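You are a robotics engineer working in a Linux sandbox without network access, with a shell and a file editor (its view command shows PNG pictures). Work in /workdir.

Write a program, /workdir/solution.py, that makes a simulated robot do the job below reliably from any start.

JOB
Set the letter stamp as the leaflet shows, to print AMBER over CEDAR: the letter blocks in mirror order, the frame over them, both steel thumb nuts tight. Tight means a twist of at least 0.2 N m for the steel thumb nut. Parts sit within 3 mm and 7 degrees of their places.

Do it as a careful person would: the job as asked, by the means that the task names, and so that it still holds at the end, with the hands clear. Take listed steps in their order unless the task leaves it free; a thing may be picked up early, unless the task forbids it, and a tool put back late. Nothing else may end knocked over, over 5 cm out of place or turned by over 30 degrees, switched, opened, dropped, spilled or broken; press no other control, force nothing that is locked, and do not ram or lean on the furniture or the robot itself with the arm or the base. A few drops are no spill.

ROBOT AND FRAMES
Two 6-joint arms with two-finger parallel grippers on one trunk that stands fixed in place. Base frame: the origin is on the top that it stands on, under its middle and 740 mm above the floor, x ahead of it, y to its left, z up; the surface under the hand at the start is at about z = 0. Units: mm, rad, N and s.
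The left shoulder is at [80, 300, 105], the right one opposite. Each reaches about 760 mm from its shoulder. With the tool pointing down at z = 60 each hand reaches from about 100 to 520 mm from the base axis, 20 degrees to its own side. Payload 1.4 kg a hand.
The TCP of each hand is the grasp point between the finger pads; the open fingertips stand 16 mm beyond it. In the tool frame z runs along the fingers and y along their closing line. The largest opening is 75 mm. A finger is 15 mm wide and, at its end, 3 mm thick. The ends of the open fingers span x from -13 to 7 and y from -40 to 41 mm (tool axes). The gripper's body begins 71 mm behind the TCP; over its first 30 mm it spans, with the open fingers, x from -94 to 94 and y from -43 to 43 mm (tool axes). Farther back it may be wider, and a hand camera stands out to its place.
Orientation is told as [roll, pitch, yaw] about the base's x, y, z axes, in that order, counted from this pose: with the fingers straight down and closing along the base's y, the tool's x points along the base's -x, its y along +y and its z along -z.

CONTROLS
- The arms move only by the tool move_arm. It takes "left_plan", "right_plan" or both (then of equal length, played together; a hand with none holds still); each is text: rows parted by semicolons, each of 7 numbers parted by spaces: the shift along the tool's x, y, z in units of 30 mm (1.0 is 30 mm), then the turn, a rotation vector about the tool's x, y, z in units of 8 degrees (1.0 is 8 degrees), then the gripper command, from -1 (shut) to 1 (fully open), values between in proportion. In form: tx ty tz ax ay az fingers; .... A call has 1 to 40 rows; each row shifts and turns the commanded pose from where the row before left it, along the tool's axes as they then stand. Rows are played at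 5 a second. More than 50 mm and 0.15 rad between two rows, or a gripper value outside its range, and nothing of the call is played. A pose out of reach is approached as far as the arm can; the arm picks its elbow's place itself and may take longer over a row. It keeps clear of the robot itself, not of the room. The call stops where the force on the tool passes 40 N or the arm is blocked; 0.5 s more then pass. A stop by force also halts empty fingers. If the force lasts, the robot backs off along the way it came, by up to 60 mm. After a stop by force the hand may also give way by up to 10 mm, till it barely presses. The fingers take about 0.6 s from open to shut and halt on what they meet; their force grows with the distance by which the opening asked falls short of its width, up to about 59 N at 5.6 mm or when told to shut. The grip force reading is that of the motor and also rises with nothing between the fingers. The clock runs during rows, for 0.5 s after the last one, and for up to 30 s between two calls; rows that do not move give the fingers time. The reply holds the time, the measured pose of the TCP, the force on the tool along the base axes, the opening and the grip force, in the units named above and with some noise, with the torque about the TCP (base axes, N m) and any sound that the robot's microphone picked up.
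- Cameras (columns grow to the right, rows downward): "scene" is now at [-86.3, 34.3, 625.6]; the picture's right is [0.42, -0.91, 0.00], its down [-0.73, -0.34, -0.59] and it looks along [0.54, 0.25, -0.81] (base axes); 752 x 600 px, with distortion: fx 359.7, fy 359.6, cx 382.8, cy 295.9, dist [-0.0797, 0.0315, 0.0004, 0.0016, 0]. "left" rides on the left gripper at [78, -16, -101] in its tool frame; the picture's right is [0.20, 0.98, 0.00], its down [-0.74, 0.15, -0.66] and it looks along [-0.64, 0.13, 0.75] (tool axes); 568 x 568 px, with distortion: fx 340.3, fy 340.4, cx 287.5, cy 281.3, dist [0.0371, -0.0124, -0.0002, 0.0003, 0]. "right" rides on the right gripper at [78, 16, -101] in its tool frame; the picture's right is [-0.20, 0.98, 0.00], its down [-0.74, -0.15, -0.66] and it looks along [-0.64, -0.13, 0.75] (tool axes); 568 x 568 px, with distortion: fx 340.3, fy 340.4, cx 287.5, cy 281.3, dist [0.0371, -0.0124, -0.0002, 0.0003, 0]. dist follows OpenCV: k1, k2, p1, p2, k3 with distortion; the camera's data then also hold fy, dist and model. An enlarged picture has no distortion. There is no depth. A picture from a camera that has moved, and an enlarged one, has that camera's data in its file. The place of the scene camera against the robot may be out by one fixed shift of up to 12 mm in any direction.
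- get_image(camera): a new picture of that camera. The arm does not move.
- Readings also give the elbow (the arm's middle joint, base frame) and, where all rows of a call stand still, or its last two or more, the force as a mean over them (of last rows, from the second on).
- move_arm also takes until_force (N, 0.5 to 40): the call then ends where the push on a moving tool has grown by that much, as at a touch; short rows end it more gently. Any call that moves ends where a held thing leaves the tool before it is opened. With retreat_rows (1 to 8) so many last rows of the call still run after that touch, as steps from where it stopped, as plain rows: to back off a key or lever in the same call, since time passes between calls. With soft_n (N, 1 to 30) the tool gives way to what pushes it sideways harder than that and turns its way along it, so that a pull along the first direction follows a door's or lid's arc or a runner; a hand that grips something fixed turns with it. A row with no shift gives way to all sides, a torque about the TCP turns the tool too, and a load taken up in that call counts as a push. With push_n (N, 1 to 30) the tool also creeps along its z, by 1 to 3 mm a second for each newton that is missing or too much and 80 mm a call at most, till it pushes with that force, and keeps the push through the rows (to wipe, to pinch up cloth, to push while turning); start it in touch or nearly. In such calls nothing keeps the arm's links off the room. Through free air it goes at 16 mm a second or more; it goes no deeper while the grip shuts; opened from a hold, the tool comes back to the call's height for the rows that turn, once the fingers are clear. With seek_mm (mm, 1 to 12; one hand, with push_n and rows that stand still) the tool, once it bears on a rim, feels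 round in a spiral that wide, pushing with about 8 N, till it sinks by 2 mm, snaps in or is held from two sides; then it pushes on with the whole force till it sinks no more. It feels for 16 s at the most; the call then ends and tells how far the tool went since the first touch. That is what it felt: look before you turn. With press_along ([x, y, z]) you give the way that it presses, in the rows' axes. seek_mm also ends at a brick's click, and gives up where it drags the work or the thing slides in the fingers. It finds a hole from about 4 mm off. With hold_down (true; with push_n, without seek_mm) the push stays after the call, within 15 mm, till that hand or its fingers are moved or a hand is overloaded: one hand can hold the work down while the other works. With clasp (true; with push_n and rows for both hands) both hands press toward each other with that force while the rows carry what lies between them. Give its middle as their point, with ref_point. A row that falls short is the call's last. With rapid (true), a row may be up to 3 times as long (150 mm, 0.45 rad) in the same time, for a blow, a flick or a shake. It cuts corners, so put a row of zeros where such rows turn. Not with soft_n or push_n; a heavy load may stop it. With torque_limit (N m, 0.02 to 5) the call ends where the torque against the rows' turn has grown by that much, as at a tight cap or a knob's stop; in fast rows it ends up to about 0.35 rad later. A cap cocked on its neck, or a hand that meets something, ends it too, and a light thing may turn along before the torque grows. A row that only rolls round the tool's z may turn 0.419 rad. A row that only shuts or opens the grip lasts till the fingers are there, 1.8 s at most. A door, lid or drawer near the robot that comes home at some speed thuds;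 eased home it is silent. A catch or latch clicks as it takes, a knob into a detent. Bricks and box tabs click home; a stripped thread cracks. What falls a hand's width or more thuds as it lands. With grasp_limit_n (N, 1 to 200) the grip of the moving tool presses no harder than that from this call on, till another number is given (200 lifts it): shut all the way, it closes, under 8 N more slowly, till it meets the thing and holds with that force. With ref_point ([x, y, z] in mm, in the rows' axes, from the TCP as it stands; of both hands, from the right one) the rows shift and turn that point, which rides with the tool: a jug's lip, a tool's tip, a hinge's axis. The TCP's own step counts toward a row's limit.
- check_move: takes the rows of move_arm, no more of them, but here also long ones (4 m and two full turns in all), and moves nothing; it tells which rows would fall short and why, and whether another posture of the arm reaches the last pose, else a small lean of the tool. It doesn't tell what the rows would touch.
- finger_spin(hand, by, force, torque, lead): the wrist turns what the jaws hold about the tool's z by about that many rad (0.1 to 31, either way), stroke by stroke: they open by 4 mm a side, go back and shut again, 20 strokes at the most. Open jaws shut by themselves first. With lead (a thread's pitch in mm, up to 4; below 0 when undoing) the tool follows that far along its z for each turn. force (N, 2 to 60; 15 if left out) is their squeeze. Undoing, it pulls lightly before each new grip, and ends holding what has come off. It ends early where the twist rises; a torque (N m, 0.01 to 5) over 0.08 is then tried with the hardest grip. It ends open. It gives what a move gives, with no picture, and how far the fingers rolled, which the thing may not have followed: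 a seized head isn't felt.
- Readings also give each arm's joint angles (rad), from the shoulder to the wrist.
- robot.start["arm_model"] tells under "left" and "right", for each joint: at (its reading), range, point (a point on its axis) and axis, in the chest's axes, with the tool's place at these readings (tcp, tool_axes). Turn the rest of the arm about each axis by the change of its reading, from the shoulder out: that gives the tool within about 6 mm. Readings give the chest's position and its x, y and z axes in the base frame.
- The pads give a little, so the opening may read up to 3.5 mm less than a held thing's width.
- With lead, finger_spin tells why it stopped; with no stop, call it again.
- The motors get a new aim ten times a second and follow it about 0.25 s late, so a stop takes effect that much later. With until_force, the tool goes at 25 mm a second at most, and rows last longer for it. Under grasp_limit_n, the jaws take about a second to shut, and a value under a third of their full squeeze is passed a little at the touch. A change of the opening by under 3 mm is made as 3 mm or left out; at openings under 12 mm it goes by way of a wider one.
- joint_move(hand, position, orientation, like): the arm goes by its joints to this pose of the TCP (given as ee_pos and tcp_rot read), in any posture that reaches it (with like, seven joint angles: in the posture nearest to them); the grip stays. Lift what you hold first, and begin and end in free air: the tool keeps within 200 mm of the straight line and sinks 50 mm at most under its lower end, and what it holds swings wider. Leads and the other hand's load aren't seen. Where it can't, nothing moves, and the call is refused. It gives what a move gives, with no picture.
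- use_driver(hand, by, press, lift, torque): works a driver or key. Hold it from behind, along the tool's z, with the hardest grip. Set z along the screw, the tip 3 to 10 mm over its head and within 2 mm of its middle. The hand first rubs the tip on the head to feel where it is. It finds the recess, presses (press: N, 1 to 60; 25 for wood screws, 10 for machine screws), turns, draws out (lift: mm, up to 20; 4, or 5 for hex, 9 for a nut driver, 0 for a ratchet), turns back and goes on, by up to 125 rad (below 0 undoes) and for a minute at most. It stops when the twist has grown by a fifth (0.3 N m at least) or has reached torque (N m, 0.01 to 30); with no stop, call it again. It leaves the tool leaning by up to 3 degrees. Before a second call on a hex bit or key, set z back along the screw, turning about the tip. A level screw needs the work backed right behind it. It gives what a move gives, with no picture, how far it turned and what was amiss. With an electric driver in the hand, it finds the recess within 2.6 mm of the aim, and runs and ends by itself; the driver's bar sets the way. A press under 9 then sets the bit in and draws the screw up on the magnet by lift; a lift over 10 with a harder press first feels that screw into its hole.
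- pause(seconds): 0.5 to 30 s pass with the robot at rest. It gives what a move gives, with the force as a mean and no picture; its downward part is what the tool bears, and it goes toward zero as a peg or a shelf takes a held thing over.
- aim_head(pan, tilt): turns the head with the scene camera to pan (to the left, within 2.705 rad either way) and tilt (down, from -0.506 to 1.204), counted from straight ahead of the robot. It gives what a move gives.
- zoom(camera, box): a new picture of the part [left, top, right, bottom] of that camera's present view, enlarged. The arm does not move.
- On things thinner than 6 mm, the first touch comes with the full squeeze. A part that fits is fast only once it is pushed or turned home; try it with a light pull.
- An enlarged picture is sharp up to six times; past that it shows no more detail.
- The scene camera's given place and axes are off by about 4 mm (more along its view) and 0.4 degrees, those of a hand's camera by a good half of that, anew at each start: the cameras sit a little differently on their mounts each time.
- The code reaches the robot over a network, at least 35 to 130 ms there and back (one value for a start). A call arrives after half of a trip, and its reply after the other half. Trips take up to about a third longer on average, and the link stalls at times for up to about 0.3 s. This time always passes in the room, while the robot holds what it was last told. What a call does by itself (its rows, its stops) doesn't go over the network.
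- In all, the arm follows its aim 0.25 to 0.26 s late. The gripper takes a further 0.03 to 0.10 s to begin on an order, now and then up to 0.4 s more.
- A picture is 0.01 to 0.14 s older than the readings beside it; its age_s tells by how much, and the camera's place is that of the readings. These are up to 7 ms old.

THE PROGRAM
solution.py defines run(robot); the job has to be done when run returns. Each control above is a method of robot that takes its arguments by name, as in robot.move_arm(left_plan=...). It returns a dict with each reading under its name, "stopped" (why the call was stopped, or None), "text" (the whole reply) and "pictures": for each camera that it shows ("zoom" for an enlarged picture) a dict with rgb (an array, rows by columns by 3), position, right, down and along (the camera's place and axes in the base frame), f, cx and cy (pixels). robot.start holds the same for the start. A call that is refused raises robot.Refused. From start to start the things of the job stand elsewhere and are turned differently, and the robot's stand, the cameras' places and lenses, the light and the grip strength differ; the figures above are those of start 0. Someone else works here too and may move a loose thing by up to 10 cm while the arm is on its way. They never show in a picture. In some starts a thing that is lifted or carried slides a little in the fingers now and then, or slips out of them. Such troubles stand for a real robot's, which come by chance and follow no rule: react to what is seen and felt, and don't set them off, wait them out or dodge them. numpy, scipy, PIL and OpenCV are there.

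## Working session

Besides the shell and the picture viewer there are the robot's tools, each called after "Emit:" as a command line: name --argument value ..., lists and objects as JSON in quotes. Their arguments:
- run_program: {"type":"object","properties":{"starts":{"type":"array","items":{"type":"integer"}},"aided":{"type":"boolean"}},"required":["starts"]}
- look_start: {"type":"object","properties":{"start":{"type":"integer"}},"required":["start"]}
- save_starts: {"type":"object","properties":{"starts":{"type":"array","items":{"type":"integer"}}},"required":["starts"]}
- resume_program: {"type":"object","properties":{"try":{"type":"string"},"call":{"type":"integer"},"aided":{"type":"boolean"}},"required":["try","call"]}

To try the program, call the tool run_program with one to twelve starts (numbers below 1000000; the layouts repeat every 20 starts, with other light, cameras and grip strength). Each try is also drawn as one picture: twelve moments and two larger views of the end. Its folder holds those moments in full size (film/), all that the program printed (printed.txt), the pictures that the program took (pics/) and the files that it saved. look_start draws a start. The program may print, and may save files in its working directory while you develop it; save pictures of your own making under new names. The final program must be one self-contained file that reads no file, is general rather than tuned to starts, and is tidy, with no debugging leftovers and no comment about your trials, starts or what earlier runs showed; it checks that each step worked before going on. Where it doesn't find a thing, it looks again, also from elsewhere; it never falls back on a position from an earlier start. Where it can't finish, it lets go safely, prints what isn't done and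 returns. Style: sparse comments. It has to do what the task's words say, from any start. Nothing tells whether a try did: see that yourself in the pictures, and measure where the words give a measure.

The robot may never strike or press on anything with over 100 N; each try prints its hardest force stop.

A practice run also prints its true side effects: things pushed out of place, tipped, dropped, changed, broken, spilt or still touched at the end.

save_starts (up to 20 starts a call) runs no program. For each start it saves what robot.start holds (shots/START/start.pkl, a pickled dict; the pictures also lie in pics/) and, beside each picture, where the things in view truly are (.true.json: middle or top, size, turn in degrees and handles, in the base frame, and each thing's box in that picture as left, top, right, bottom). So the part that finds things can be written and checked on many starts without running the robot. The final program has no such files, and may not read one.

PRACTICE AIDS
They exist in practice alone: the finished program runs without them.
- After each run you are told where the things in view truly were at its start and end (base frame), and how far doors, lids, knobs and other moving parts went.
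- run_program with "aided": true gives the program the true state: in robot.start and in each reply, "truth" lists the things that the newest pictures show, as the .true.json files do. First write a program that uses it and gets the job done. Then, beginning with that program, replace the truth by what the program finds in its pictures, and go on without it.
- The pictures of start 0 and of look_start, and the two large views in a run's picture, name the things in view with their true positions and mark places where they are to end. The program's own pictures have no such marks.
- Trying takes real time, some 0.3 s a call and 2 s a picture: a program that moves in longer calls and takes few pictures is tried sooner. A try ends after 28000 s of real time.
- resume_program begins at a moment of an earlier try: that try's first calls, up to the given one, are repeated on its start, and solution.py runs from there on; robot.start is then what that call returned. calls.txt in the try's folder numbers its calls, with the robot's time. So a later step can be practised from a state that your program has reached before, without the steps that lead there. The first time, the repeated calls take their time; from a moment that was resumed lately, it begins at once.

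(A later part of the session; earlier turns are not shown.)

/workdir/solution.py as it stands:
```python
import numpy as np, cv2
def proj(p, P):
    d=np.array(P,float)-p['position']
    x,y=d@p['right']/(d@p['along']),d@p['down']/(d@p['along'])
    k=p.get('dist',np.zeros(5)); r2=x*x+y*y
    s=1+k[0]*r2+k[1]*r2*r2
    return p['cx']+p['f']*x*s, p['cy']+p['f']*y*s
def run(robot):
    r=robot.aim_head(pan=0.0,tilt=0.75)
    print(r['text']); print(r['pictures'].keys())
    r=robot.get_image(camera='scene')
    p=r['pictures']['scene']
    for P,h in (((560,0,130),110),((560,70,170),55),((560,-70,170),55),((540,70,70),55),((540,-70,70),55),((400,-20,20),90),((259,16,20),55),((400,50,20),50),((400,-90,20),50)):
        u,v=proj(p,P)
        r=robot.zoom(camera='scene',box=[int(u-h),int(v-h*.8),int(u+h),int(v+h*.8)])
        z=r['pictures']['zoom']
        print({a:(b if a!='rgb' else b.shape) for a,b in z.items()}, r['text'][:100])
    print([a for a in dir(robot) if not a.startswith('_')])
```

```bash
cd /workdir; ls runs/003_start13 runs/003_start13/pics; head -30 runs/003_start13/printed.txt | cut -c1-300; cat runs/003_start13/calls.txt
```

```text
runs/003_start13:
calls.txt
film
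film.png
pics
printed.txt
solution.py

runs/003_start13/pics:
000_left.json
000_left.png
000_right.json
000_right.png
000_scene.json
000_scene.png
002_scene.json
002_scene.png
003_zoom.json
003_zoom.png
004_zoom.json
004_zoom.png
005_zoom.json
005_zoom.png
006_zoom.json
006_zoom.png
007_zoom.json
007_zoom.png
008_zoom.json
008_zoom.png
009_zoom.json
009_zoom.png
010_zoom.json
010_zoom.png
011_zoom.json
011_zoom.png
clock: 1.3
left_ee_pos: [396.3, 297.8, 122.7]
left_tcp_rot: [-0.003, 0.005, 0.005]
left_wrist_force: [0.2, 0.7, 0.0]
left_torque: [0.0, -0.02, 0.03]
left_width: 75.1
left_gripper_force: 0.1
left_joint angles: [0.003, 0.429, 0.0, 1.311, 1.407, 1.567, 0.009]
left_elbow: [189.8, 298.9, 345.1]
right_ee_pos: [399.5, -297.5, 130.9]
right_tcp_rot: [0.005, -0.009, -0.005]
right_wrist_force: [0.5, 0.0, -0.1]
right_torque: [-0.02, -0.01, 0.01]
right_width: 75.1
right_gripper_force: 0.0
right_joint angles: [0.003, 0.433, 0.0, 1.271, 1.429, 1.566, 0.01]
right_elbow: [191.0, -299.1, 345.0]
chest position: [0.1, -0.1, 105.1]
chest axes: [[1.0, 0.0, 0.0], [0.0, 1.0, 0.0], [0.0, 0.0, 1.0]]
head pan, tilt: [0.002, 0.752]
dict_keys([])
{'position': array([-6.750e+01,  1.000e-01,  6.417e+02]), 'right': array([ 0.001, -1.   ,  0.   ]), 'down': array([-6.831e-01, -7.000e-04, -7.303e-01]), 'along': array([ 7.303e-01,  7.000e-04, -6.831e-01]), 'f': 1286.4, 'cx': 376.1, 'cy': 391.8, 'age_s': 0.039, 'rgb': (599, 752, 3)} 3.36 times; it h
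{'position': array([-6.750e+01,  1.000e-01,  6.417e+02]), 'right': array([ 0.001, -1.   ,  0.   ]), 'down': array([-6.831e-01, -7.000e-04, -7.303e-01]), 'along': array([ 7.303e-01,  7.000e-04, -6.831e-01]), 'f': 2582.8, 'cx': 613.7, 'cy': 584.9, 'age_s': 0.039, 'rgb': (599, 752, 3)} 6.75 times; it h
{'position': array([-6.750e+01,  1.000e-01,  6.417e+02]), 'right': array([ 0.001, -1.   ,  0.   ]), 'down': array([-6.831e-01, -7.000e-04, -7.303e-01]), 'along': array([ 7.303e-01,  7.000e-04, -6.831e-01]), 'f': 2587.8, 'cx': 143.0, 'cy': 584.9, 'age_s': 0.039, 'rgb': (599, 752, 3)} 6.76 times; it h
{'position': array([-6.750e+01,  1.000e-01,  6.417e+02]), 'right': array([ 0.001, -1.   ,  0.   ]), 'down': array([-6.831e-01, -7.000e-04, -7.303e-01]), 'along': array([ 7.303e-01,  7.000e-04, -6.831e-01]), 'f': 2590.3, 'cx': 592.7, 'cy': 292.1, 'age_s': 0.015, 'rgb': (599, 752, 3)} 6.76 times; it h
{'position': array([-6.750e+01,  1.000e-01,  6.417e+02]), 'right': array([ 0.001, -1.   ,  0.   ]), 'down': array([-6.831e-01, -7.000e-04, -7.303e-01]), 'along': array([ 7.303e-01,  7.000e-04, -6.831e-01]), 'f': 2595.4, 'cx': 156.6, 'cy': 292.1, 'age_s': 0.015, 'rgb': (599, 752, 3)} 6.78 times; it h
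{'position': array([-6.750e+01,  1.000e-01,  6.417e+02]), 'right': array([ 0.001, -1.   ,  0.   ]), 'down': array([-6.831e-01, -7.000e-04, -7.303e-01]), 'along': array([ 7.303e-01,  7.000e-04, -6.831e-01]), 'f': 1571.1, 'cx': 333.9, 'cy': 20.1, 'age_s': 0.015, 'rgb': (599, 752, 3)} 4.10 times; it ha
{'position': array([-6.750e+01,  1.000e-01,  6.417e+02]), 'right': array([ 0.001, -1.   ,  0.   ]), 'down': array([-6.831e-01, -7.000e-04, -7.303e-01]), 'along': array([ 7.303e-01,  7.000e-04, -6.831e-01]), 'f': 2523.8, 'cx': 443.1, 'cy': -583.2, 'age_s': 0.014, 'rgb': (599, 752, 3)} 6.59 times; it 
{'position': array([-6.750e+01,  1.000e-01,  6.417e+02]), 'right': array([ 0.001, -1.   ,  0.   ]), 'down': array([-6.831e-01, -7.000e-04, -7.303e-01]), 'along': array([ 7.303e-01,  7.000e-04, -6.831e-01]), 'f': 2830.5, 'cx': 561.7, 'cy': -200.6, 'age_s': 0.014, 'rgb': (599, 752, 3)} 7.39 times; it 
{'position': array([-6.750e+01,  1.000e-01,  6.417e+02]), 'right': array([ 0.001, -1.   ,  0.   ]), 'down': array([-6.831e-01, -7.000e-04, -7.303e-01]), 'along': array([ 7.303e-01,  7.000e-04, -6.831e-01]), 'f': 2830.5, 'cx': 46.3, 'cy': -200.6, 'age_s': 0.014, 'rgb': (599, 752, 3)} 7.39 times; it h
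1 1.3 s aim_head
2 1.4 s get_image
3 1.5 s zoom
4 1.6 s zoom
5 1.7 s zoom
6 1.8 s zoom
7 1.9 s zoom
8 2.0 s zoom
9 2.1 s zoom
10 2.2 s zoom
11 2.3 s zoom
```

View /workdir/runs/003_start13/film.png

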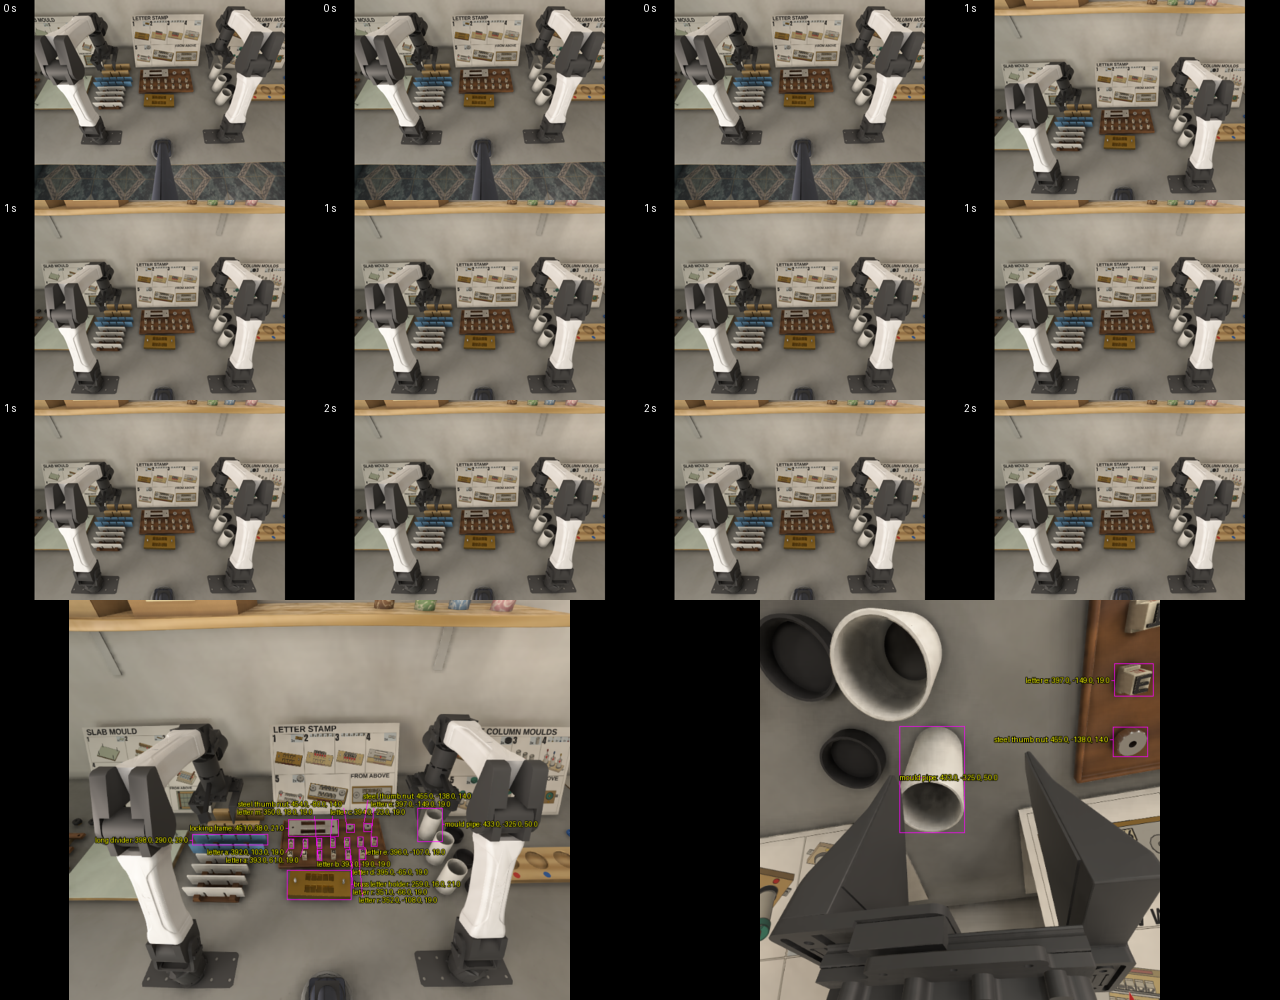

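```bash
cd /workdir; cat > mont.py <<'E'
import sys
from PIL import Image, ImageDraw
import os
def mont(files,out,cols=2,scale=1.0):
    ims=[Image.open(f).convert('RGB') for f in files]
    ims=[i.resize((int(i.width*scale),int(i.height*scale)),Image.LANCZOS) for i in ims]
    w=max(i.width for i in ims);h=max(i.height for i in ims)
    rows=(len(ims)+cols-1)//cols
    W=Image.new('RGB',(w*cols,h*rows))
    for k,i in enumerate(ims):
        ImageDraw.Draw(i).text((3,3),os.path.basename(files[k]),fill=(255,0,0))
        W.paste(i,(w*(k%cols),h*(k//cols)))
    W.save(out)
if __name__=='__main__':
    mont(sys.argv[4:],sys.argv[1],int(sys.argv[2]),float(sys.argv[3]))
E
P=runs/003_start13/pics; python3 mont.py /tmp/a.png 2 1 $P/004_zoom.png $P/005_zoom.png $P/006_zoom.png $P/007_zoom.png; python3 mont.py /tmp/b.png 2 1 $P/008_zoom.png $P/009_zoom.png $P/010_zoom.png $P/011_zoom.png
```

```text
(no output)
```

View /tmp/a.png

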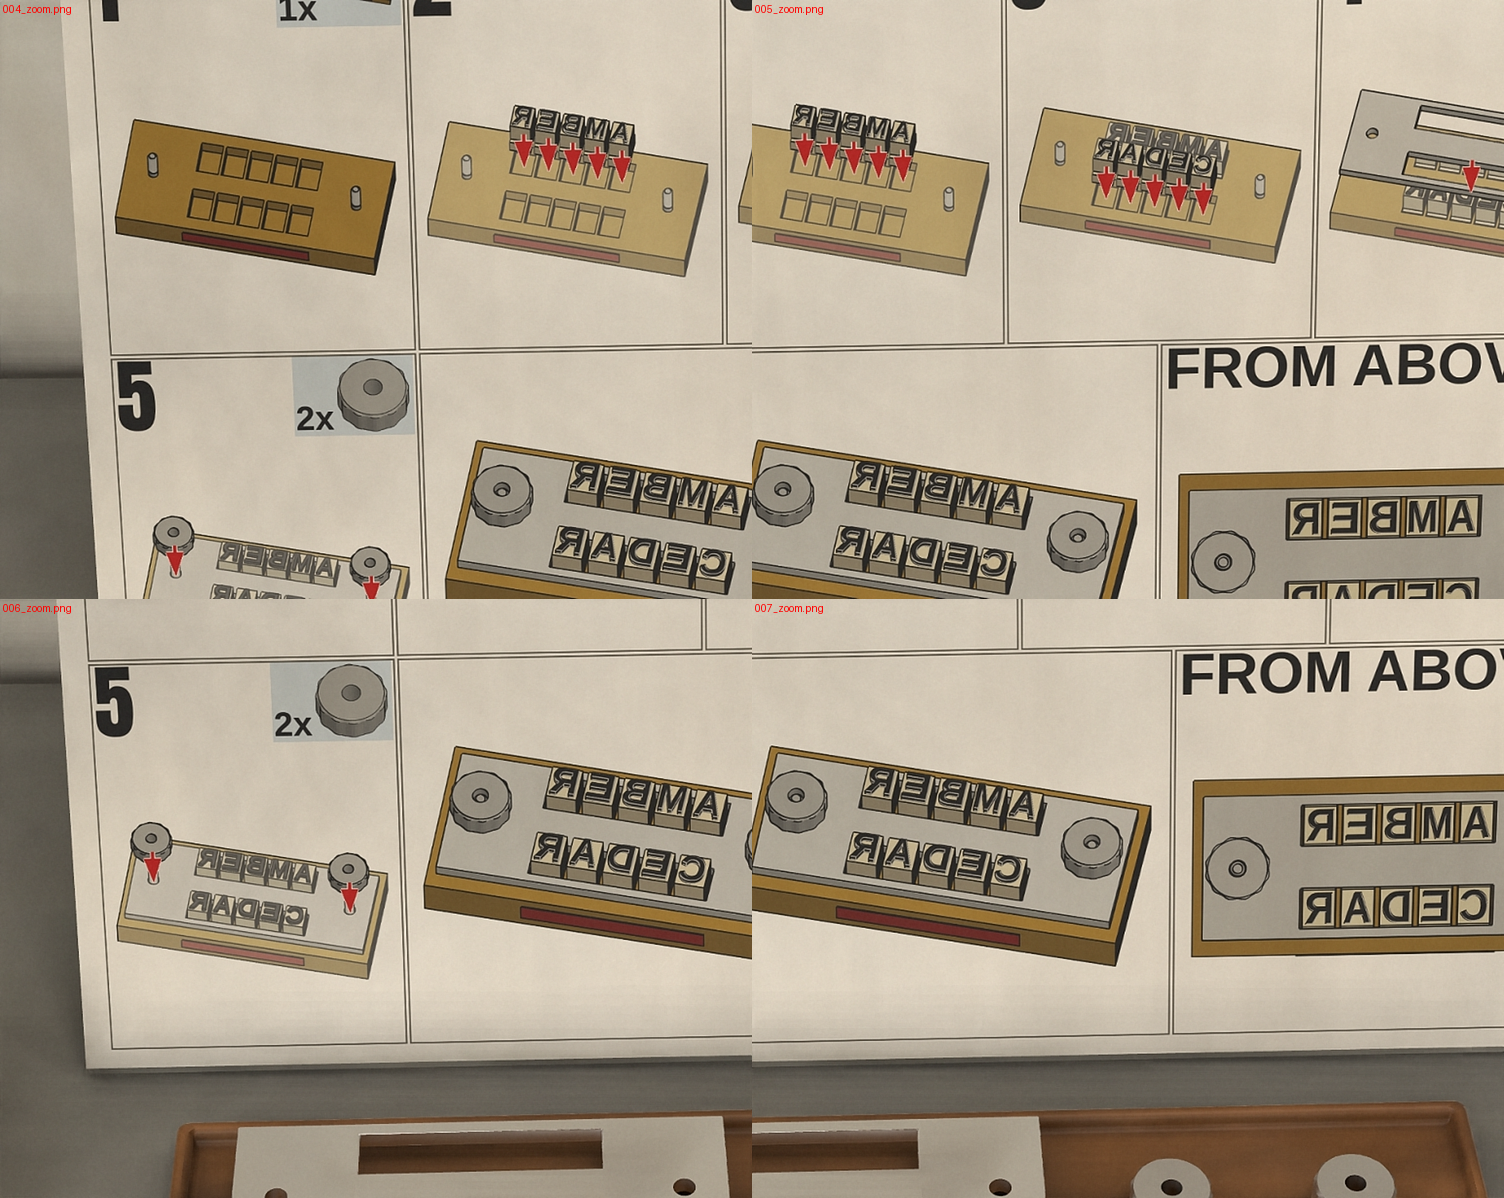

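View /tmp/b.png

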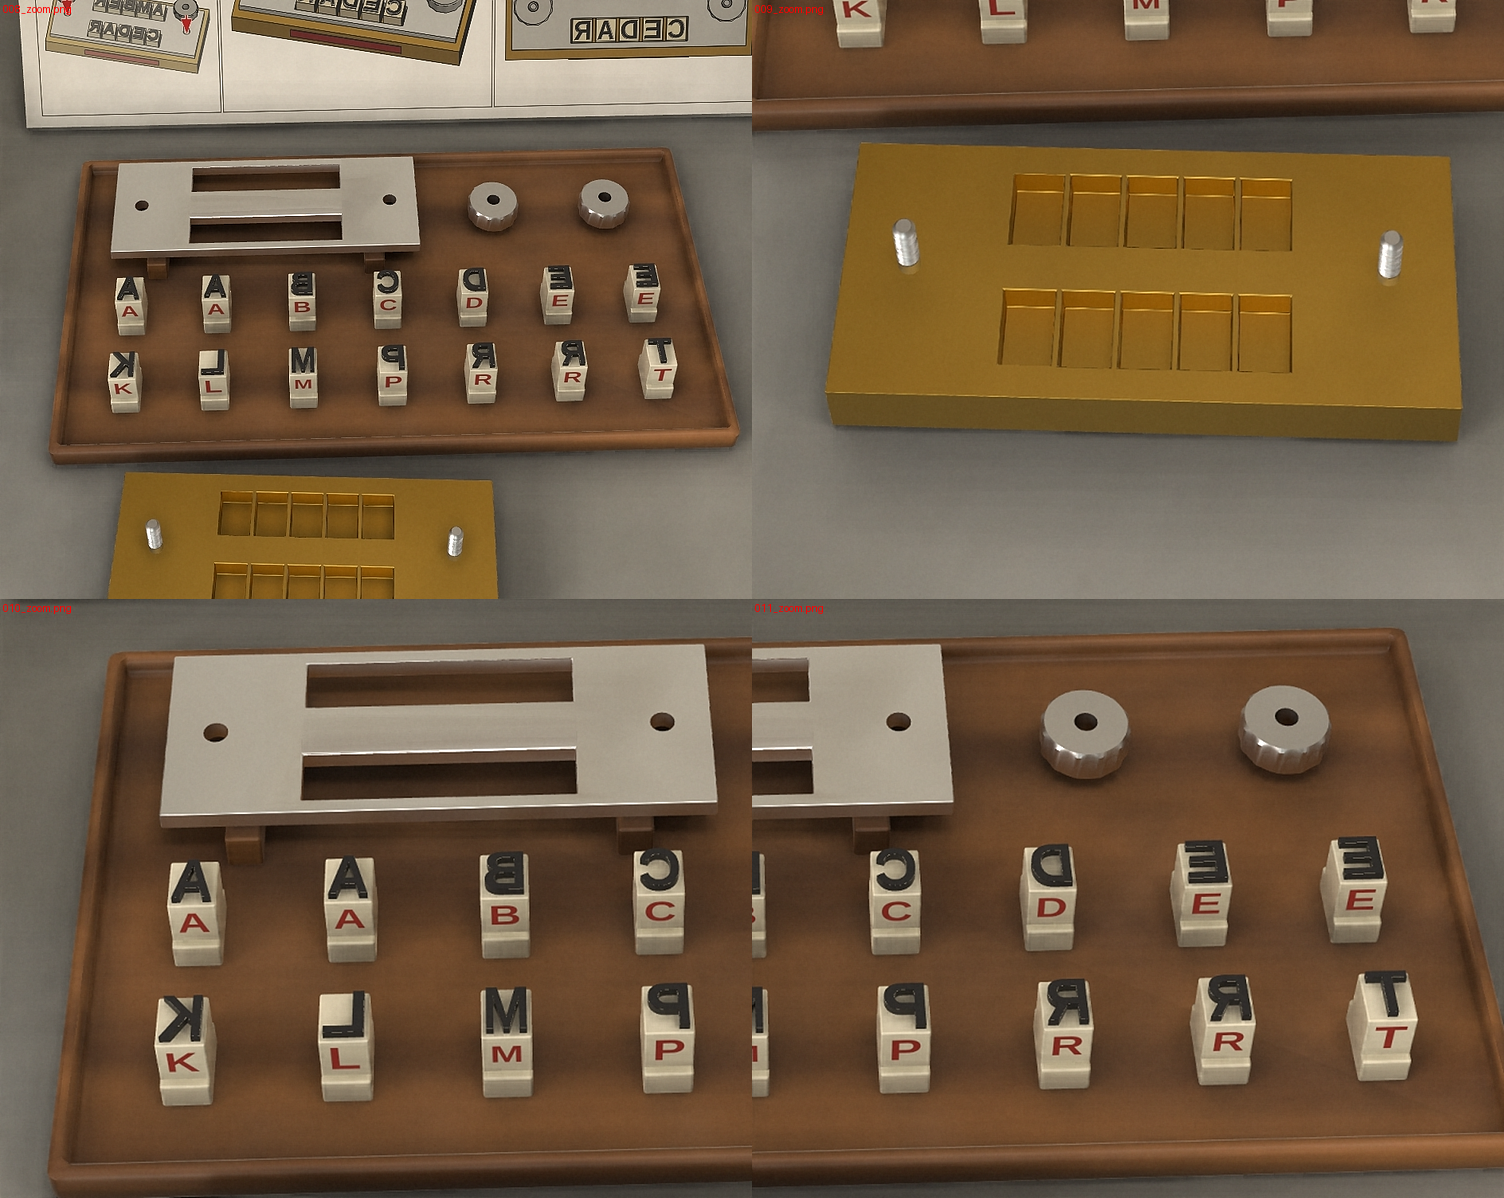

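```bash
cd /workdir; cat > base0.py <<'E'
import numpy as np, cv2, pickle, time
from scipy.spatial.transform import Rotation as Rot
R0=np.diag([-1.,1,-1])
def rmat(rpy): return Rot.from_euler('xyz',rpy).as_matrix()@R0
def rpy(R): return Rot.from_matrix(R@R0).as_euler('xyz')
np.set_printoptions(precision=2,suppress=True,linewidth=200)
class Arm:
    def __init__(s,robot,n):
        s.r,s.n=robot,n; s.last=robot.start
        s.cp,s.cR=s.pose(); s.g=s.last[n+'_width']/37.5-1
        s.g=min(1,s.g)
    def pose(s): return np.array(s.last[s.n+'_ee_pos']),rmat(s.last[s.n+'_tcp_rot'])
    def rows(s,p,R,step=30,astep=.14):
        d=np.array(p,float)-s.cp; w=Rot.from_matrix(s.cR.T@R).as_rotvec()
        n=max(1,int(np.ceil(max(np.linalg.norm(d)/step,np.linalg.norm(w)/astep))))
        out=[]
        for i in range(n):
            out.append([*(s.cR.T@d/n/30),*(w/n/np.radians(8)),s.g])
            s.cR=s.cR@Rot.from_rotvec(w/n).as_matrix()
        s.cp=np.array(p,float)
        return out
    def play(s,rows,**k):
        s.last=s.r.move_arm(**{s.n+'_plan':';'.join(' '.join('%.5f'%v for v in r) for r in rows)},**k)
        p,R=s.pose()
        print(s.n,'t',s.last['clock'],'cmd',s.cp,'err',p-s.cp,np.degrees(Rot.from_matrix(R@s.cR.T).as_rotvec()),'F',s.last[s.n+'_wrist_force'],'w',s.last[s.n+'_width'],s.last['stopped'],list(s.last['pictures']))
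        return s.last
    def go(s,p,R=None,g=None,step=30,**k):
        if g is not None: s.g=g
        return s.play(s.rows(p,s.cR if R is None else R,step),**k)
def proj(p, P):
    d=np.array(P,float)-p['position']
    x,y=d@p['right']/(d@p['along']),d@p['down']/(d@p['along'])
    k=p.get('dist',np.zeros(5)); r2=x*x+y*y
    s=1+k[0]*r2+k[1]*r2*r2
    return p['cx']+p['f']*x*s, p['cy']+p['f']*y*s
E
cat base0.py > solution.py; cat >> solution.py <<'E'
def run(robot):
    L=Arm(robot,'left')
    t=time.time()
    L.go(L.cp+[0,0,30]); print(L.last['text'], time.time()-t)
    L.go(L.cp); L.go(L.cp)
    Y=rmat([0,0,-np.pi/2])
    L.go([330,120,150],Y)
    L.go([259,16,90],Y,g=-0.2)
    robot.get_image(camera='left')
    for box in ([100,0,400,300],[200,100,340,240]): robot.zoom(camera='left',box=box)
    print('small steps x')
    for i in range(6): L.go(L.cp+[1,0,0])
    for i in range(8): L.go(L.cp+[-1,0,0])
    print('small steps y')
    for i in range(6): L.go(L.cp+[0,1,0])
    for i in range(8): L.go(L.cp+[0,-1,0])
    print('small steps z')
    for i in range(6): L.go(L.cp+[0,0,1])
    for i in range(8): L.go(L.cp+[0,0,-1])
    print(L.last['text']); print(L.last.get('truth'))
    print(robot.check_move(left_plan='0 0 0 0 0 -20 1'))
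    print(time.time()-t)
E
```

```text
(no output)
```

Emit:
run_program --starts '[13]' --aided true

```text
start 13: the program ran to its end; ended at 40 s after 51 calls; force stops 0; side effects: none; picture: runs/004_start13/film.png
truly, at the start (base frame, mm): brass letter holder middle [259.0, 16.0, 21.0], turned 88.0 degrees; letter a middle [392.0, 103.0, 19.0], turned -89.0 degrees; letter a middle [393.0, 61.0, 19.0], turned -89.0 degrees; letter b middle [393.0, 19.0, 19.0], turned -89.0 degrees; letter c middle [394.0, -23.0, 19.0], turned -89.0 degrees; letter d middle [395.0, -65.0, 19.0], turned -89.0 degrees; letter e middle [396.0, -107.0, 19.0], turned -89.0 degrees; letter e middle [397.0, -149.0, 19.0], turned -89.0 degrees; letter m middle [350.0, 18.0, 19.0], turned -89.0 degrees; letter r middle [351.0, -66.0, 19.0], turned -89.0 degrees; letter r middle [352.0, -108.0, 19.0], turned -89.0 degrees; locking frame middle [451.0, 38.0, 21.0], turned -89.0 degrees; steel thumb nut middle [454.0, -80.0, 14.0], turned 91.0 degrees; steel thumb nut middle [455.0, -138.0, 14.0], turned 91.0 degrees; mould pipe middle [433.0, -325.0, 50.0], turned -90.0 degrees; long divider middle [398.0, 290.0, 29.0], turned -90.0 degrees
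truly, at the end (base frame, mm): brass letter holder middle [259.0, 16.0, 21.0], turned 88.0 degrees; letter a middle [392.0, 103.0, 19.0], turned -89.0 degrees; letter a middle [393.0, 61.0, 19.0], turned -89.0 degrees; letter b middle [393.0, 19.0, 19.0], turned -89.0 degrees; letter c middle [394.0, -23.0, 19.0], turned -89.0 degrees; letter d middle [395.0, -65.0, 19.0], turned -89.0 degrees; letter e middle [396.0, -107.0, 19.0], turned -89.0 degrees; letter e middle [397.0, -149.0, 19.0], turned -89.0 degrees; letter m middle [350.0, 18.0, 19.0], turned -89.0 degrees; letter r middle [351.0, -66.0, 19.0], turned -89.0 degrees; locking frame middle [451.0, 38.0, 21.0], turned -89.0 degrees; steel thumb nut middle [454.0, -80.0, 14.0], turned 91.0 degrees; steel thumb nut middle [455.0, -138.0, 14.0], turned 91.0 degrees; mould pipe middle [433.0, -325.0, 50.0], turned -90.0 degrees; mould pipe middle [343.0, -325.0, 50.0], turned -90.0 degrees; letter p middle [350.0, -24.0, 19.0], turned -89.0 degrees
yaw': -90.0, 'tilt': 0, 'foot_top_z': [0.0, 100.0]}, {'name': 'mould pipe', 'centre': [343.0, -325.0, 50.0], 'size': [50.0, 50.0, 100.0], 'yaw': -90.0, 'tilt': 0, 'foot_top_z': [0.0, 100.0]}]
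{'stopped': None, 'text': 'every row is in reach', 'every row is in reach': '', 'truth': [{'name': 'brass letter holder', 'centre': [259.0, 16.0, 21.0], 'size': [164.0, 72.0, 41.0], 'yaw': 88.0, 'tilt': 0, 'foot_top_z': [0.0, 41.0]}, {'name': 'letter a', 'centre': [392.0, 103.0, 19.0], 'size': [13.0, 20.0, 26.0], 'yaw': -89.0, 'tilt': 0, 'foot_top_z': [6.0, 33.0]}, {'name': 'letter a', 'centre': [393.0, 61.0, 19.0], 'size': [13.0, 20.0, 26.0], 'yaw': -89.0, 'tilt': 0, 'foot_top_z': [6.0, 33.0]}, {'name': 'letter b', 'centre': [393.0, 19.0, 19.0], 'size': [13.0, 20.0, 26.0], 'yaw': -89.0, 'tilt': 0, 'foot_top_z': [6.0, 33.0]}, {'name': 'letter c', 'centre': [394.0, -23.0, 19.0], 'size': [13.0, 20.0, 26.0], 'yaw': -89.0, 'tilt': 0, 'foot_top_z': [6.0, 33.0]}, {'name': 'letter d', 'centre': [395.0, -65.0, 19.0], 'size': [13.0, 20.0, 26.0], 'yaw': -89.0, 'tilt': 0, 'foot_top_z': [6.0, 33.0]}, {'name': 'letter e', 'centre': [396.0, -107.0, 19.0], 'size': [13.0, 20.0, 26.0], 'yaw': -89.0, 'tilt': 0, 'foot_top_z': [6.0, 33.0]}, {'name': 'letter e', 'centre': [397.0, -149.0, 19.0], 'size': [13.0, 20.0, 26.0], 'yaw': -89.0, 'tilt': 0, 'foot_top_z': [6.0, 33.0]}, {'name': 'letter m', 'centre': [350.0, 18.0, 19.0], 'size': [13.0, 20.0, 26.0], 'yaw': -89.0, 'tilt': 0, 'foot_top_z': [6.0, 33.0]}, {'name': 'letter r', 'centre': [351.0, -66.0, 19.0], 'size': [13.0, 20.0, 26.0], 'yaw': -89.0, 'tilt': 0, 'foot_top_z': [6.0, 33.0]}, {'name': 'letter r', 'centre': [352.0, -108.0, 19.0], 'size': [13.0, 20.0, 26.0], 'yaw': -89.0, 'tilt': 0, 'foot_top_z': [6.0, 33.0]}, {'name': 'locking frame', 'centre': [451.0, 38.0, 21.0], 'size': [156.0, 59.0, 6.0], 'yaw': -89.0, 'tilt': 0, 'foot_top_z': [18.0, 24.0]}, {'name': 'steel thumb nut', 'centre': [454.0, -80.0, 14.0], 'size': [26.0, 26.0, 16.0],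 'yaw': 91.0, 'tilt': 0, 'foot_top_z': [6.0, 22.0]}, {'name': 'steel thumb nut', 'centre': [455.0, -138.0, 14.0], 'size': [26.0, 26.0, 16.0], 'yaw': 91.0, 'tilt': 0, 'foot_top_z': [6.0, 22.0]}, {'name': 'mould pipe', 'centre': [433.0, -325.0, 50.0], 'size': [50.0, 50.0, 100.0], 'yaw': -90.0, 'tilt': 0, 'foot_top_z': [0.0, 100.0]}, {'name': 'mould pipe', 'centre': [343.0, -325.0, 50.0], 'size': [50.0, 50.0, 100.0], 'yaw': -90.0, 'tilt': 0, 'foot_top_z': [0.0, 100.0]}], 'pictures': {}}
21.070011138916016
```

```bash
cd /workdir; cut -c1-200 runs/004_start13/printed.txt | grep -v -E '^(right_|chest|head)'; ls runs/004_start13/pics
```

```text
left t 0.8 cmd [396.4 297.9 152.7] err [ 0.7  0.  -0.3] [ 0.   -0.06 -0.  ] F [-4.2, -0.6, -1.0] w 75.1 None []
clock: 0.8
left_ee_pos: [397.1, 297.9, 152.4]
left_tcp_rot: [-0.003, 0.004, 0.005]
left_wrist_force: [-4.2, -0.6, -1.0]
left_torque: [-0.02, -0.01, 0.0]
left_width: 75.1
left_gripper_force: 0.0
left_joint angles: [0.003, 0.449, 0.0, 1.166, 1.531, 1.567, 0.009]
left_elbow: [193.9, 298.9, 343.0]
left joints allow a turn about the tool's z of: [2.094, -2.094]
left t 1.6 cmd [396.4 297.9 152.7] err [ 0.8  0.  -0.1] [-0.06 -0.17  0.  ] F [-3.7, -0.8, -1.7] w 75.1 None []
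left t 2.4 cmd [396.4 297.9 152.7] err [ 0.8  0.  -0.1] [-0.06 -0.17  0.  ] F [-3.6, -0.4, -1.1] w 75.1 None []
left t 5.5 cmd [330. 120. 150.] err [ 0.  -0.9 -0.5] [-0.11  0.11  0.27] F [-3.0, 2.3, -2.4] w 75.1 None []
left t 7.0 cmd [259.  16.  90.] err [-0.7  1.5  0.9] [-0.17  0.29 -0.3 ] F [-0.3, 1.3, 0.4] w 30.2 None []
small steps x
left t 8.1 cmd [260.  16.  90.] err [ 0.1 -0.1  0.7] [-0.29  0.17 -0.3 ] F [-0.2, -1.1, 0.9] w 30.2 None []
left t 8.9 cmd [261.  16.  90.] err [-0.4 -0.6  0.8] [-0.29  0.17 -0.18] F [-2.1, 2.9, -1.6] w 30.2 None []
left t 9.7 cmd [262.  16.  90.] err [-0.8 -0.3  0.8] [-0.4   0.17 -0.07] F [-0.5, 0.4, 0.8] w 30.2 None []
left t 10.5 cmd [263.  16.  90.] err [ 0.1 -0.8  0.9] [-0.4   0.17 -0.01] F [0.0, 0.1, -0.2] w 30.2 None []
left t 11.3 cmd [264.  16.  90.] err [-0.6 -0.1  0.7] [-0.4   0.17  0.1 ] F [-1.2, 2.7, -1.1] w 30.2 None []
left t 12.1 cmd [265.  16.  90.] err [ 0.2 -1.2  1. ] [-0.4   0.17  0.1 ] F [-2.1, 3.4, -0.7] w 30.2 None []
left t 12.8 cmd [264.  16.  90.] err [-0.1 -0.8  0.2] [-0.29  0.23 -0.01] F [0.0, -0.7, 0.2] w 30.2 None []
left t 13.6 cmd [263.  16.  90.] err [ 0.7 -0.3 -0.1] [-0.23  0.29 -0.01] F [0.7, -0.8, 0.7] w 30.2 None []
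left t 14.4 cmd [262.  16.  90.] err [ 0.4 -0.4 -0.4] [-0.11  0.4  -0.18] F [0.7, 0.0, -0.7] w 30.2 None []
left t 15.2 cmd [261.  16.  90.] err [ 0.5 -0.7 -0.4] [-0.11  0.4  -0.3 ] F [1.8, -1.5, 0.4] w 30.2 None []
left t 16.0 cmd [260.  16.  90.] err [ 0.9 -0.9 -0.1] [-0.11  0.4  -0.3 ] F [2.5, -3.1, 0.5] w 30.2 None []
left t 16.8 cmd [259.  16.  90.] err [ 0.2  0.1 -0.5] [ 0.   0.4 -0.3] F [1.9, -1.9, 0.5] w 30.2 None []
left t 17.6 cmd [258.  16.  90.] err [ 0.2  0.3 -0.1] [ 0.   0.4 -0.3] F [2.5, -2.1, 0.4] w 30.2 None []
left t 18.3 cmd [257.  16.  90.] err [ 1.2  0.3 -0.1] [ 0.   0.4 -0.3] F [2.0, -1.7, 1.4] w 30.2 None []
small steps y
left t 19.1 cmd [257.  17.  90.] err [ 0.2  0.3 -0.7] [ 0.   0.4 -0.3] F [2.6, -2.8, 1.1] w 30.2 None []
left t 19.9 cmd [257.  18.  90.] err [-0.4  0.7  0. ] [ 0.    0.4  -0.18] F [1.2, -2.0, 1.5] w 30.2 None []
left t 20.7 cmd [257.  19.  90.] err [-0.4 -0.3 -0.1] [ 0.    0.4  -0.18] F [1.9, -1.7, -0.4] w 30.2 None []
left t 21.5 cmd [257.  20.  90.] err [-0.2  0.3 -1.2] [ 0.11  0.46 -0.07] F [1.1, -2.7, 1.0] w 30.2 None []
left t 22.3 cmd [257.  21.  90.] err [-0.6  0.4 -0.6] [ 0.11  0.46 -0.07] F [-1.2, 1.2, -1.5] w 30.2 None []
left t 23.1 cmd [257.  22.  90.] err [-0.5 -0.5 -0.4] [ 0.11  0.4  -0.07] F [1.6, -2.1, 0.7] w 30.2 None []
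left t 23.8 cmd [257.  21.  90.] err [-0.5  0.  -0.2] [ 0.    0.4  -0.07] F [-1.4, 2.3, -0.6] w 30.2 None []
left t 24.6 cmd [257.  20.  90.] err [-0.1  0.3  0.4] [-0.11  0.29 -0.07] F [-0.8, 1.6, -1.0] w 30.2 None []
left t 25.4 cmd [257.  19.  90.] err [0.4 0.2 0.6] [-0.17  0.29 -0.18] F [-2.4, 2.5, -1.4] w 30.2 None []
left t 26.2 cmd [257.  18.  90.] err [ 0.  -0.2  0.6] [-0.29  0.17 -0.3 ] F [-1.8, 2.2, -0.7] w 30.2 None []
left t 27.0 cmd [257.  17.  90.] err [ 0.4 -0.7  0.9] [-0.4   0.23 -0.3 ] F [-1.9, 2.7, -0.7] w 30.2 None []
left t 27.8 cmd [257.  16.  90.] err [ 0.6 -0.2  0.9] [-0.4   0.23 -0.3 ] F [-2.5, 3.8, -0.5] w 30.2 None []
left t 28.5 cmd [257.  15.  90.] err [ 0.7 -0.5  1.1] [-0.4   0.23 -0.3 ] F [-1.3, 2.5, -0.5] w 30.2 None []
left t 29.3 cmd [257.  14.  90.] err [0.8 0.4 1.1] [-0.4   0.23 -0.3 ] F [-1.8, 0.8, -0.7] w 30.2 None []
small steps z
left t 30.1 cmd [257.  14.  91.] err [1.  0.  0.4] [-0.4   0.23 -0.3 ] F [-1.1, 2.2, -1.3] w 30.2 None []
left t 30.9 cmd [257.  14.  92.] err [ 0.4 -0.6  0.3] [-0.4   0.17 -0.36] F [-1.5, 2.3, -1.6] w 30.2 None []
left t 31.7 cmd [257.  14.  93.] err [ 0.5 -0.3  0.3] [-0.4   0.17 -0.3 ] F [-1.6, 2.0, -1.2] w 30.2 None []
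left t 32.5 cmd [257.  14.  94.] err [ 0.7 -0.8  1. ] [-0.4   0.12 -0.41] F [-0.9, 2.3, -0.3] w 30.2 None []
left t 33.2 cmd [257.  14.  95.] err [ 0.8 -0.4  0.1] [-0.4   0.23 -0.3 ] F [-0.5, 3.0, -1.3] w 30.2 None []
left t 34.0 cmd [257.  14.  96.] err [ 0.  -0.7  0.6] [-0.29  0.23 -0.3 ] F [-0.9, 2.7, -0.9] w 30.2 None []
left t 34.8 cmd [257.  14.  95.] err [ 0.1 -0.1  0.8] [-0.29  0.23 -0.3 ] F [0.7, -0.1, 0.9] w 30.2 None []
left t 35.6 cmd [257.  14.  94.] err [ 0.  -0.2  1.7] [-0.23  0.29 -0.3 ] F [0.1, -1.1, 0.9] w 30.2 None []
left t 36.4 cmd [257.  14.  93.] err [-0.4  0.1  1.6] [-0.23  0.29 -0.3 ] F [1.8, -0.6, 0.8] w 30.2 None []
left t 37.2 cmd [257.  14.  92.] err [-0.1 -0.3  1.2] [-0.23  0.29 -0.3 ] F [-0.8, 0.1, 1.9] w 30.2 None []
left t 38.0 cmd [257.  14.  91.] err [ 0.4 -0.1  1.5] [-0.23  0.29 -0.3 ] F [1.3, 0.3, 1.1] w 30.2 None []
left t 38.8 cmd [257.  14.  90.] err [-0.3  0.1  1.5] [-0.23  0.29 -0.3 ] F [-0.1, -0.4, 0.4] w 30.2 None []
left t 39.5 cmd [257.  14.  89.] err [-0.5  0.4  1. ] [-0.11  0.29 -0.3 ] F [0.3, -1.5, 1.2] w 30.2 None []
left t 40.3 cmd [257.  14.  88.] err [-0.2  0.5  1.2] [-0.11  0.29 -0.18] F [-2.2, 2.3, -1.1] w 30.2 None []
clock: 40.3
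left_ee_pos: [256.8, 14.5, 89.2]
left_tcp_rot: [-0.005, -0.002, -1.574]
left_wrist_force: [-2.2, 2.3, -1.1]
left_torque: [-0.02, 0.06, -0.03]
left_width: 30.2
left_gripper_force: 0.1
left_joint angles: [1.03, 0.44, 0.0, 1.428, 1.276, 1.566, -0.545]
left_elbow: [127.7, 186.1, 344.1]
left joints allow a turn about the tool's z of: [1.571, -2.618]
[{'name': 'brass letter holder', 'centre': [259.0, 16.0, 21.0], 'size': [164.0, 72.0, 41.0], 'yaw': 88.0, 'tilt': 0, 'foot_top_z': [0.0, 41.0]}, {'name': 'letter a', 'centre': [392.0, 103.0, 19.0], 's
{'stopped': None, 'text': 'every row is in reach', 'every row is in reach': '', 'truth': [{'name': 'brass letter holder', 'centre': [259.0, 16.0, 21.0], 'size': [164.0, 72.0, 41.0], 'yaw': 88.0, 'tilt
21.070011138916016
000_left.json
000_left.png
000_right.json
000_right.png
000_scene.json
000_scene.png
007_left.json
007_left.png
008_zoom.json
008_zoom.png
009_zoom.json
009_zoom.png
```

```bash
cd /workdir; P=runs/004_start13/pics; python3 mont.py /tmp/a.png 3 1.1 $P/007_left.png $P/008_zoom.png $P/009_zoom.png; cat $P/00[789]*.json
```

```text
{"position": [243.1, 96.3, 191.4], "right": [0.9805, 0.1961, -0.0057], "down": [0.1512, -0.7373, 0.6585], "along": [0.1249, -0.6465, -0.7525], "f": 340.3, "cx": 287.5, "cy": 281.3, "fy": 340.4, "dist": [0.0371, -0.0124, -0.0002, 0.0003, 0], "model": "radial", "age_s": 0.039}{"position": [243.2, 96.2, 191.3], "right": [0.9806, 0.196, -0.0059], "down": [0.1513, -0.7374, 0.6583], "along": [0.1247, -0.6464, -0.7527], "f": 649.1, "cx": 354.3, "cy": 529.1, "age_s": 0.016}{"position": [243.4, 95.8, 190.9], "right": [0.9805, 0.196, -0.0063], "down": [0.1517, -0.7379, 0.6577], "along": [0.1243, -0.6458, -0.7532], "f": 1383.9, "cx": 354.7, "cy": 732.6, "age_s": 0.039}
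```

View /tmp/a.png

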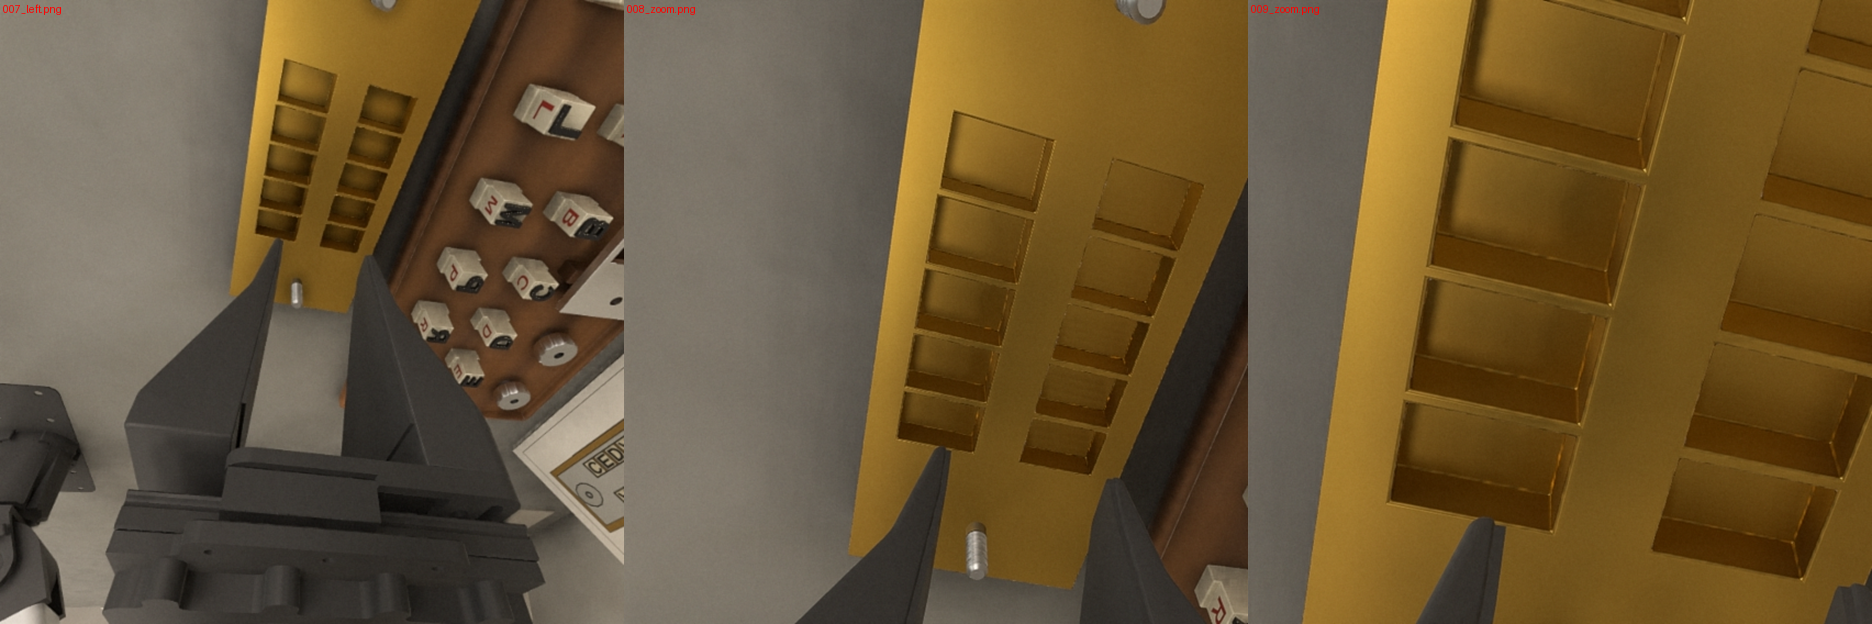

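View /workdir/runs/004_start13/film.png

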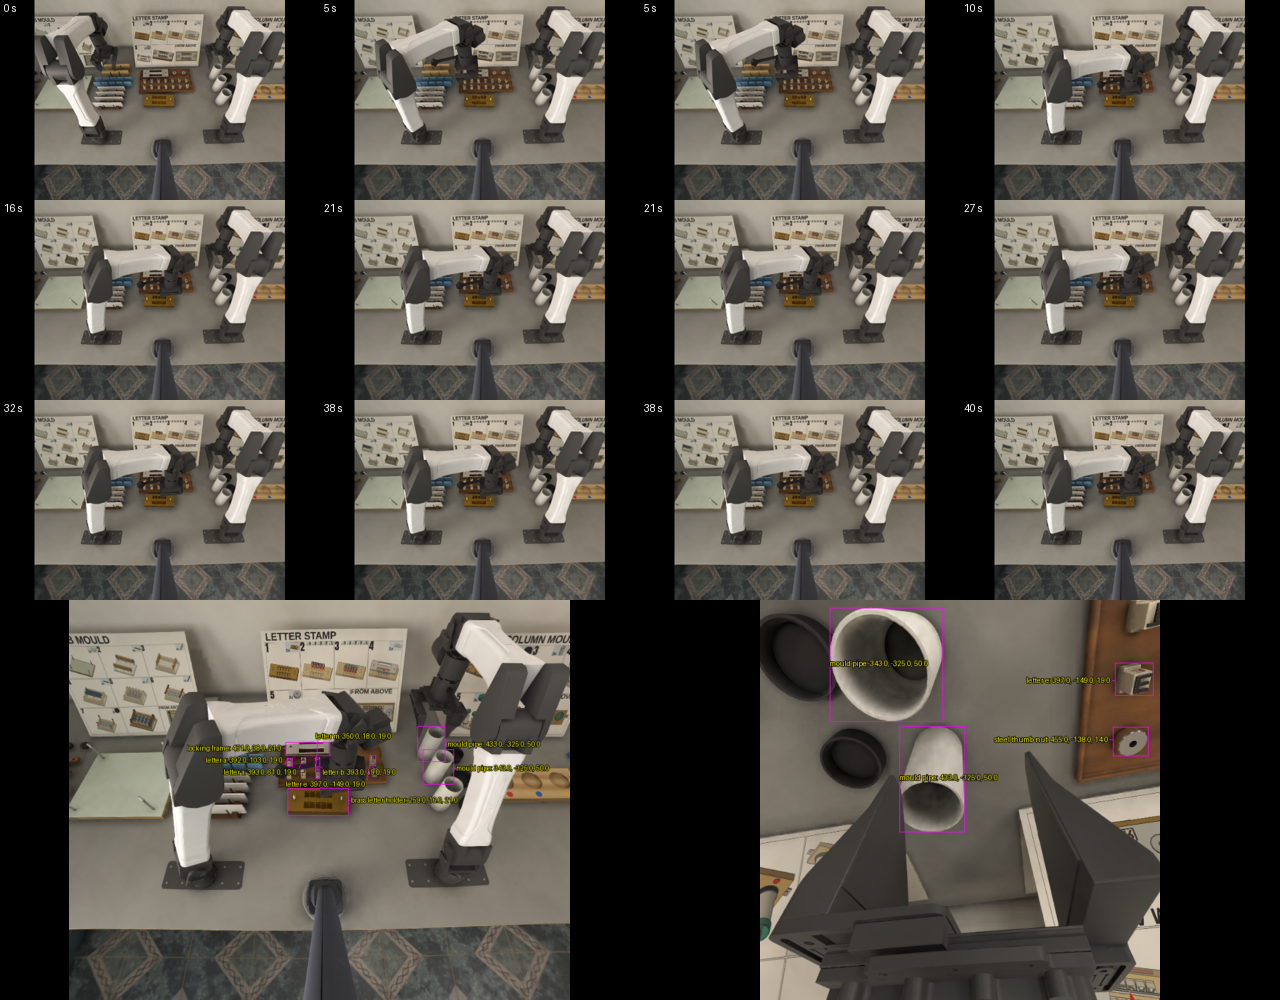

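```bash
cd /workdir; cat > devlog.py <<'E'

class Logged:
    def __init__(s,robot):
        s._r=robot; s.start=robot.start; s.Refused=robot.Refused; s.log=[('start',{},s.strip(robot.start))]
    def strip(s,r):
        r=dict(r); r['pictures']={c:{k:v for k,v in p.items() if k!='rgb'} for c,p in r.get('pictures',{}).items()}
        return r
    def __getattr__(s,n):
        def f(**k):
            try: r=getattr(s._r,n)(**k)
            except s._r.Refused as e:
                s.log.append((n,k,{'refused':str(e)})); raise
            s.log.append((n,k,s.strip(r))); return r
        return f
_run=run
def run(robot):
    import pickle
    r=Logged(robot)
    try: _run(r)
    finally: pickle.dump(r.log,open('log.pkl','wb'))
E
cat base0.py > solution.py; cat >> solution.py <<'E'
def run(robot):
    T={t['name']:t for t in robot.start['truth']}
    H=np.array(T['brass letter holder']['centre']); M=np.array(T['letter m']['centre'])
    robot.aim_head(pan=0.,tilt=1.0)
    p=robot.get_image(camera='scene')['pictures']['scene']
    for P,h in ((H,62),(M+[40,-20,0],100),(np.array(T['locking frame']['centre']),55),(np.array(T['steel thumb nut']['centre']),55)):
        u,v=proj(p,P); robot.zoom(camera='scene',box=[int(u-h),int(v-h*.8),int(u+h),int(v+h*.8)])
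    for n,sg in (('left',1),('right',-1)):
        A=Arm(robot,n); home=A.cp+[0,0,35]
        A.go(home); A.go([330,sg*170,160],rmat([0,0,0]),g=-.25)
        def shot(z=True):
            A.play([[0,0,0,0,0,0,A.g]]*3)
            robot.get_image(camera=n)
            if z: robot.zoom(camera=n,box=[180,60,400,280])
        for yaw in (40,0,-45,-90,-135):
            A.go([H[0],H[1],75],rmat([0,0,np.radians(sg*yaw)])); shot()
        A.go([H[0],H[1],120]); shot()
        for yaw in (-135,-90,-45,0,45):
            A.go([M[0],M[1],60],rmat([0,0,np.radians(sg*yaw)])); shot()
        F=np.array(T['locking frame']['centre']); N=np.array(T['steel thumb nut']['centre'])
        A.go([F[0]-10,F[1],70],rmat([0,0,np.radians(-sg*90)])); shot()
        A.go([N[0]-10,N[1],60],rmat([0,0,np.radians(-sg*90)])); shot()
        A.go([350,0,160]); A.go([330,sg*200,160],rmat([0,0,0])); A.go(home)
E
cat devlog.py >> solution.py
```

```text
(no output)
```

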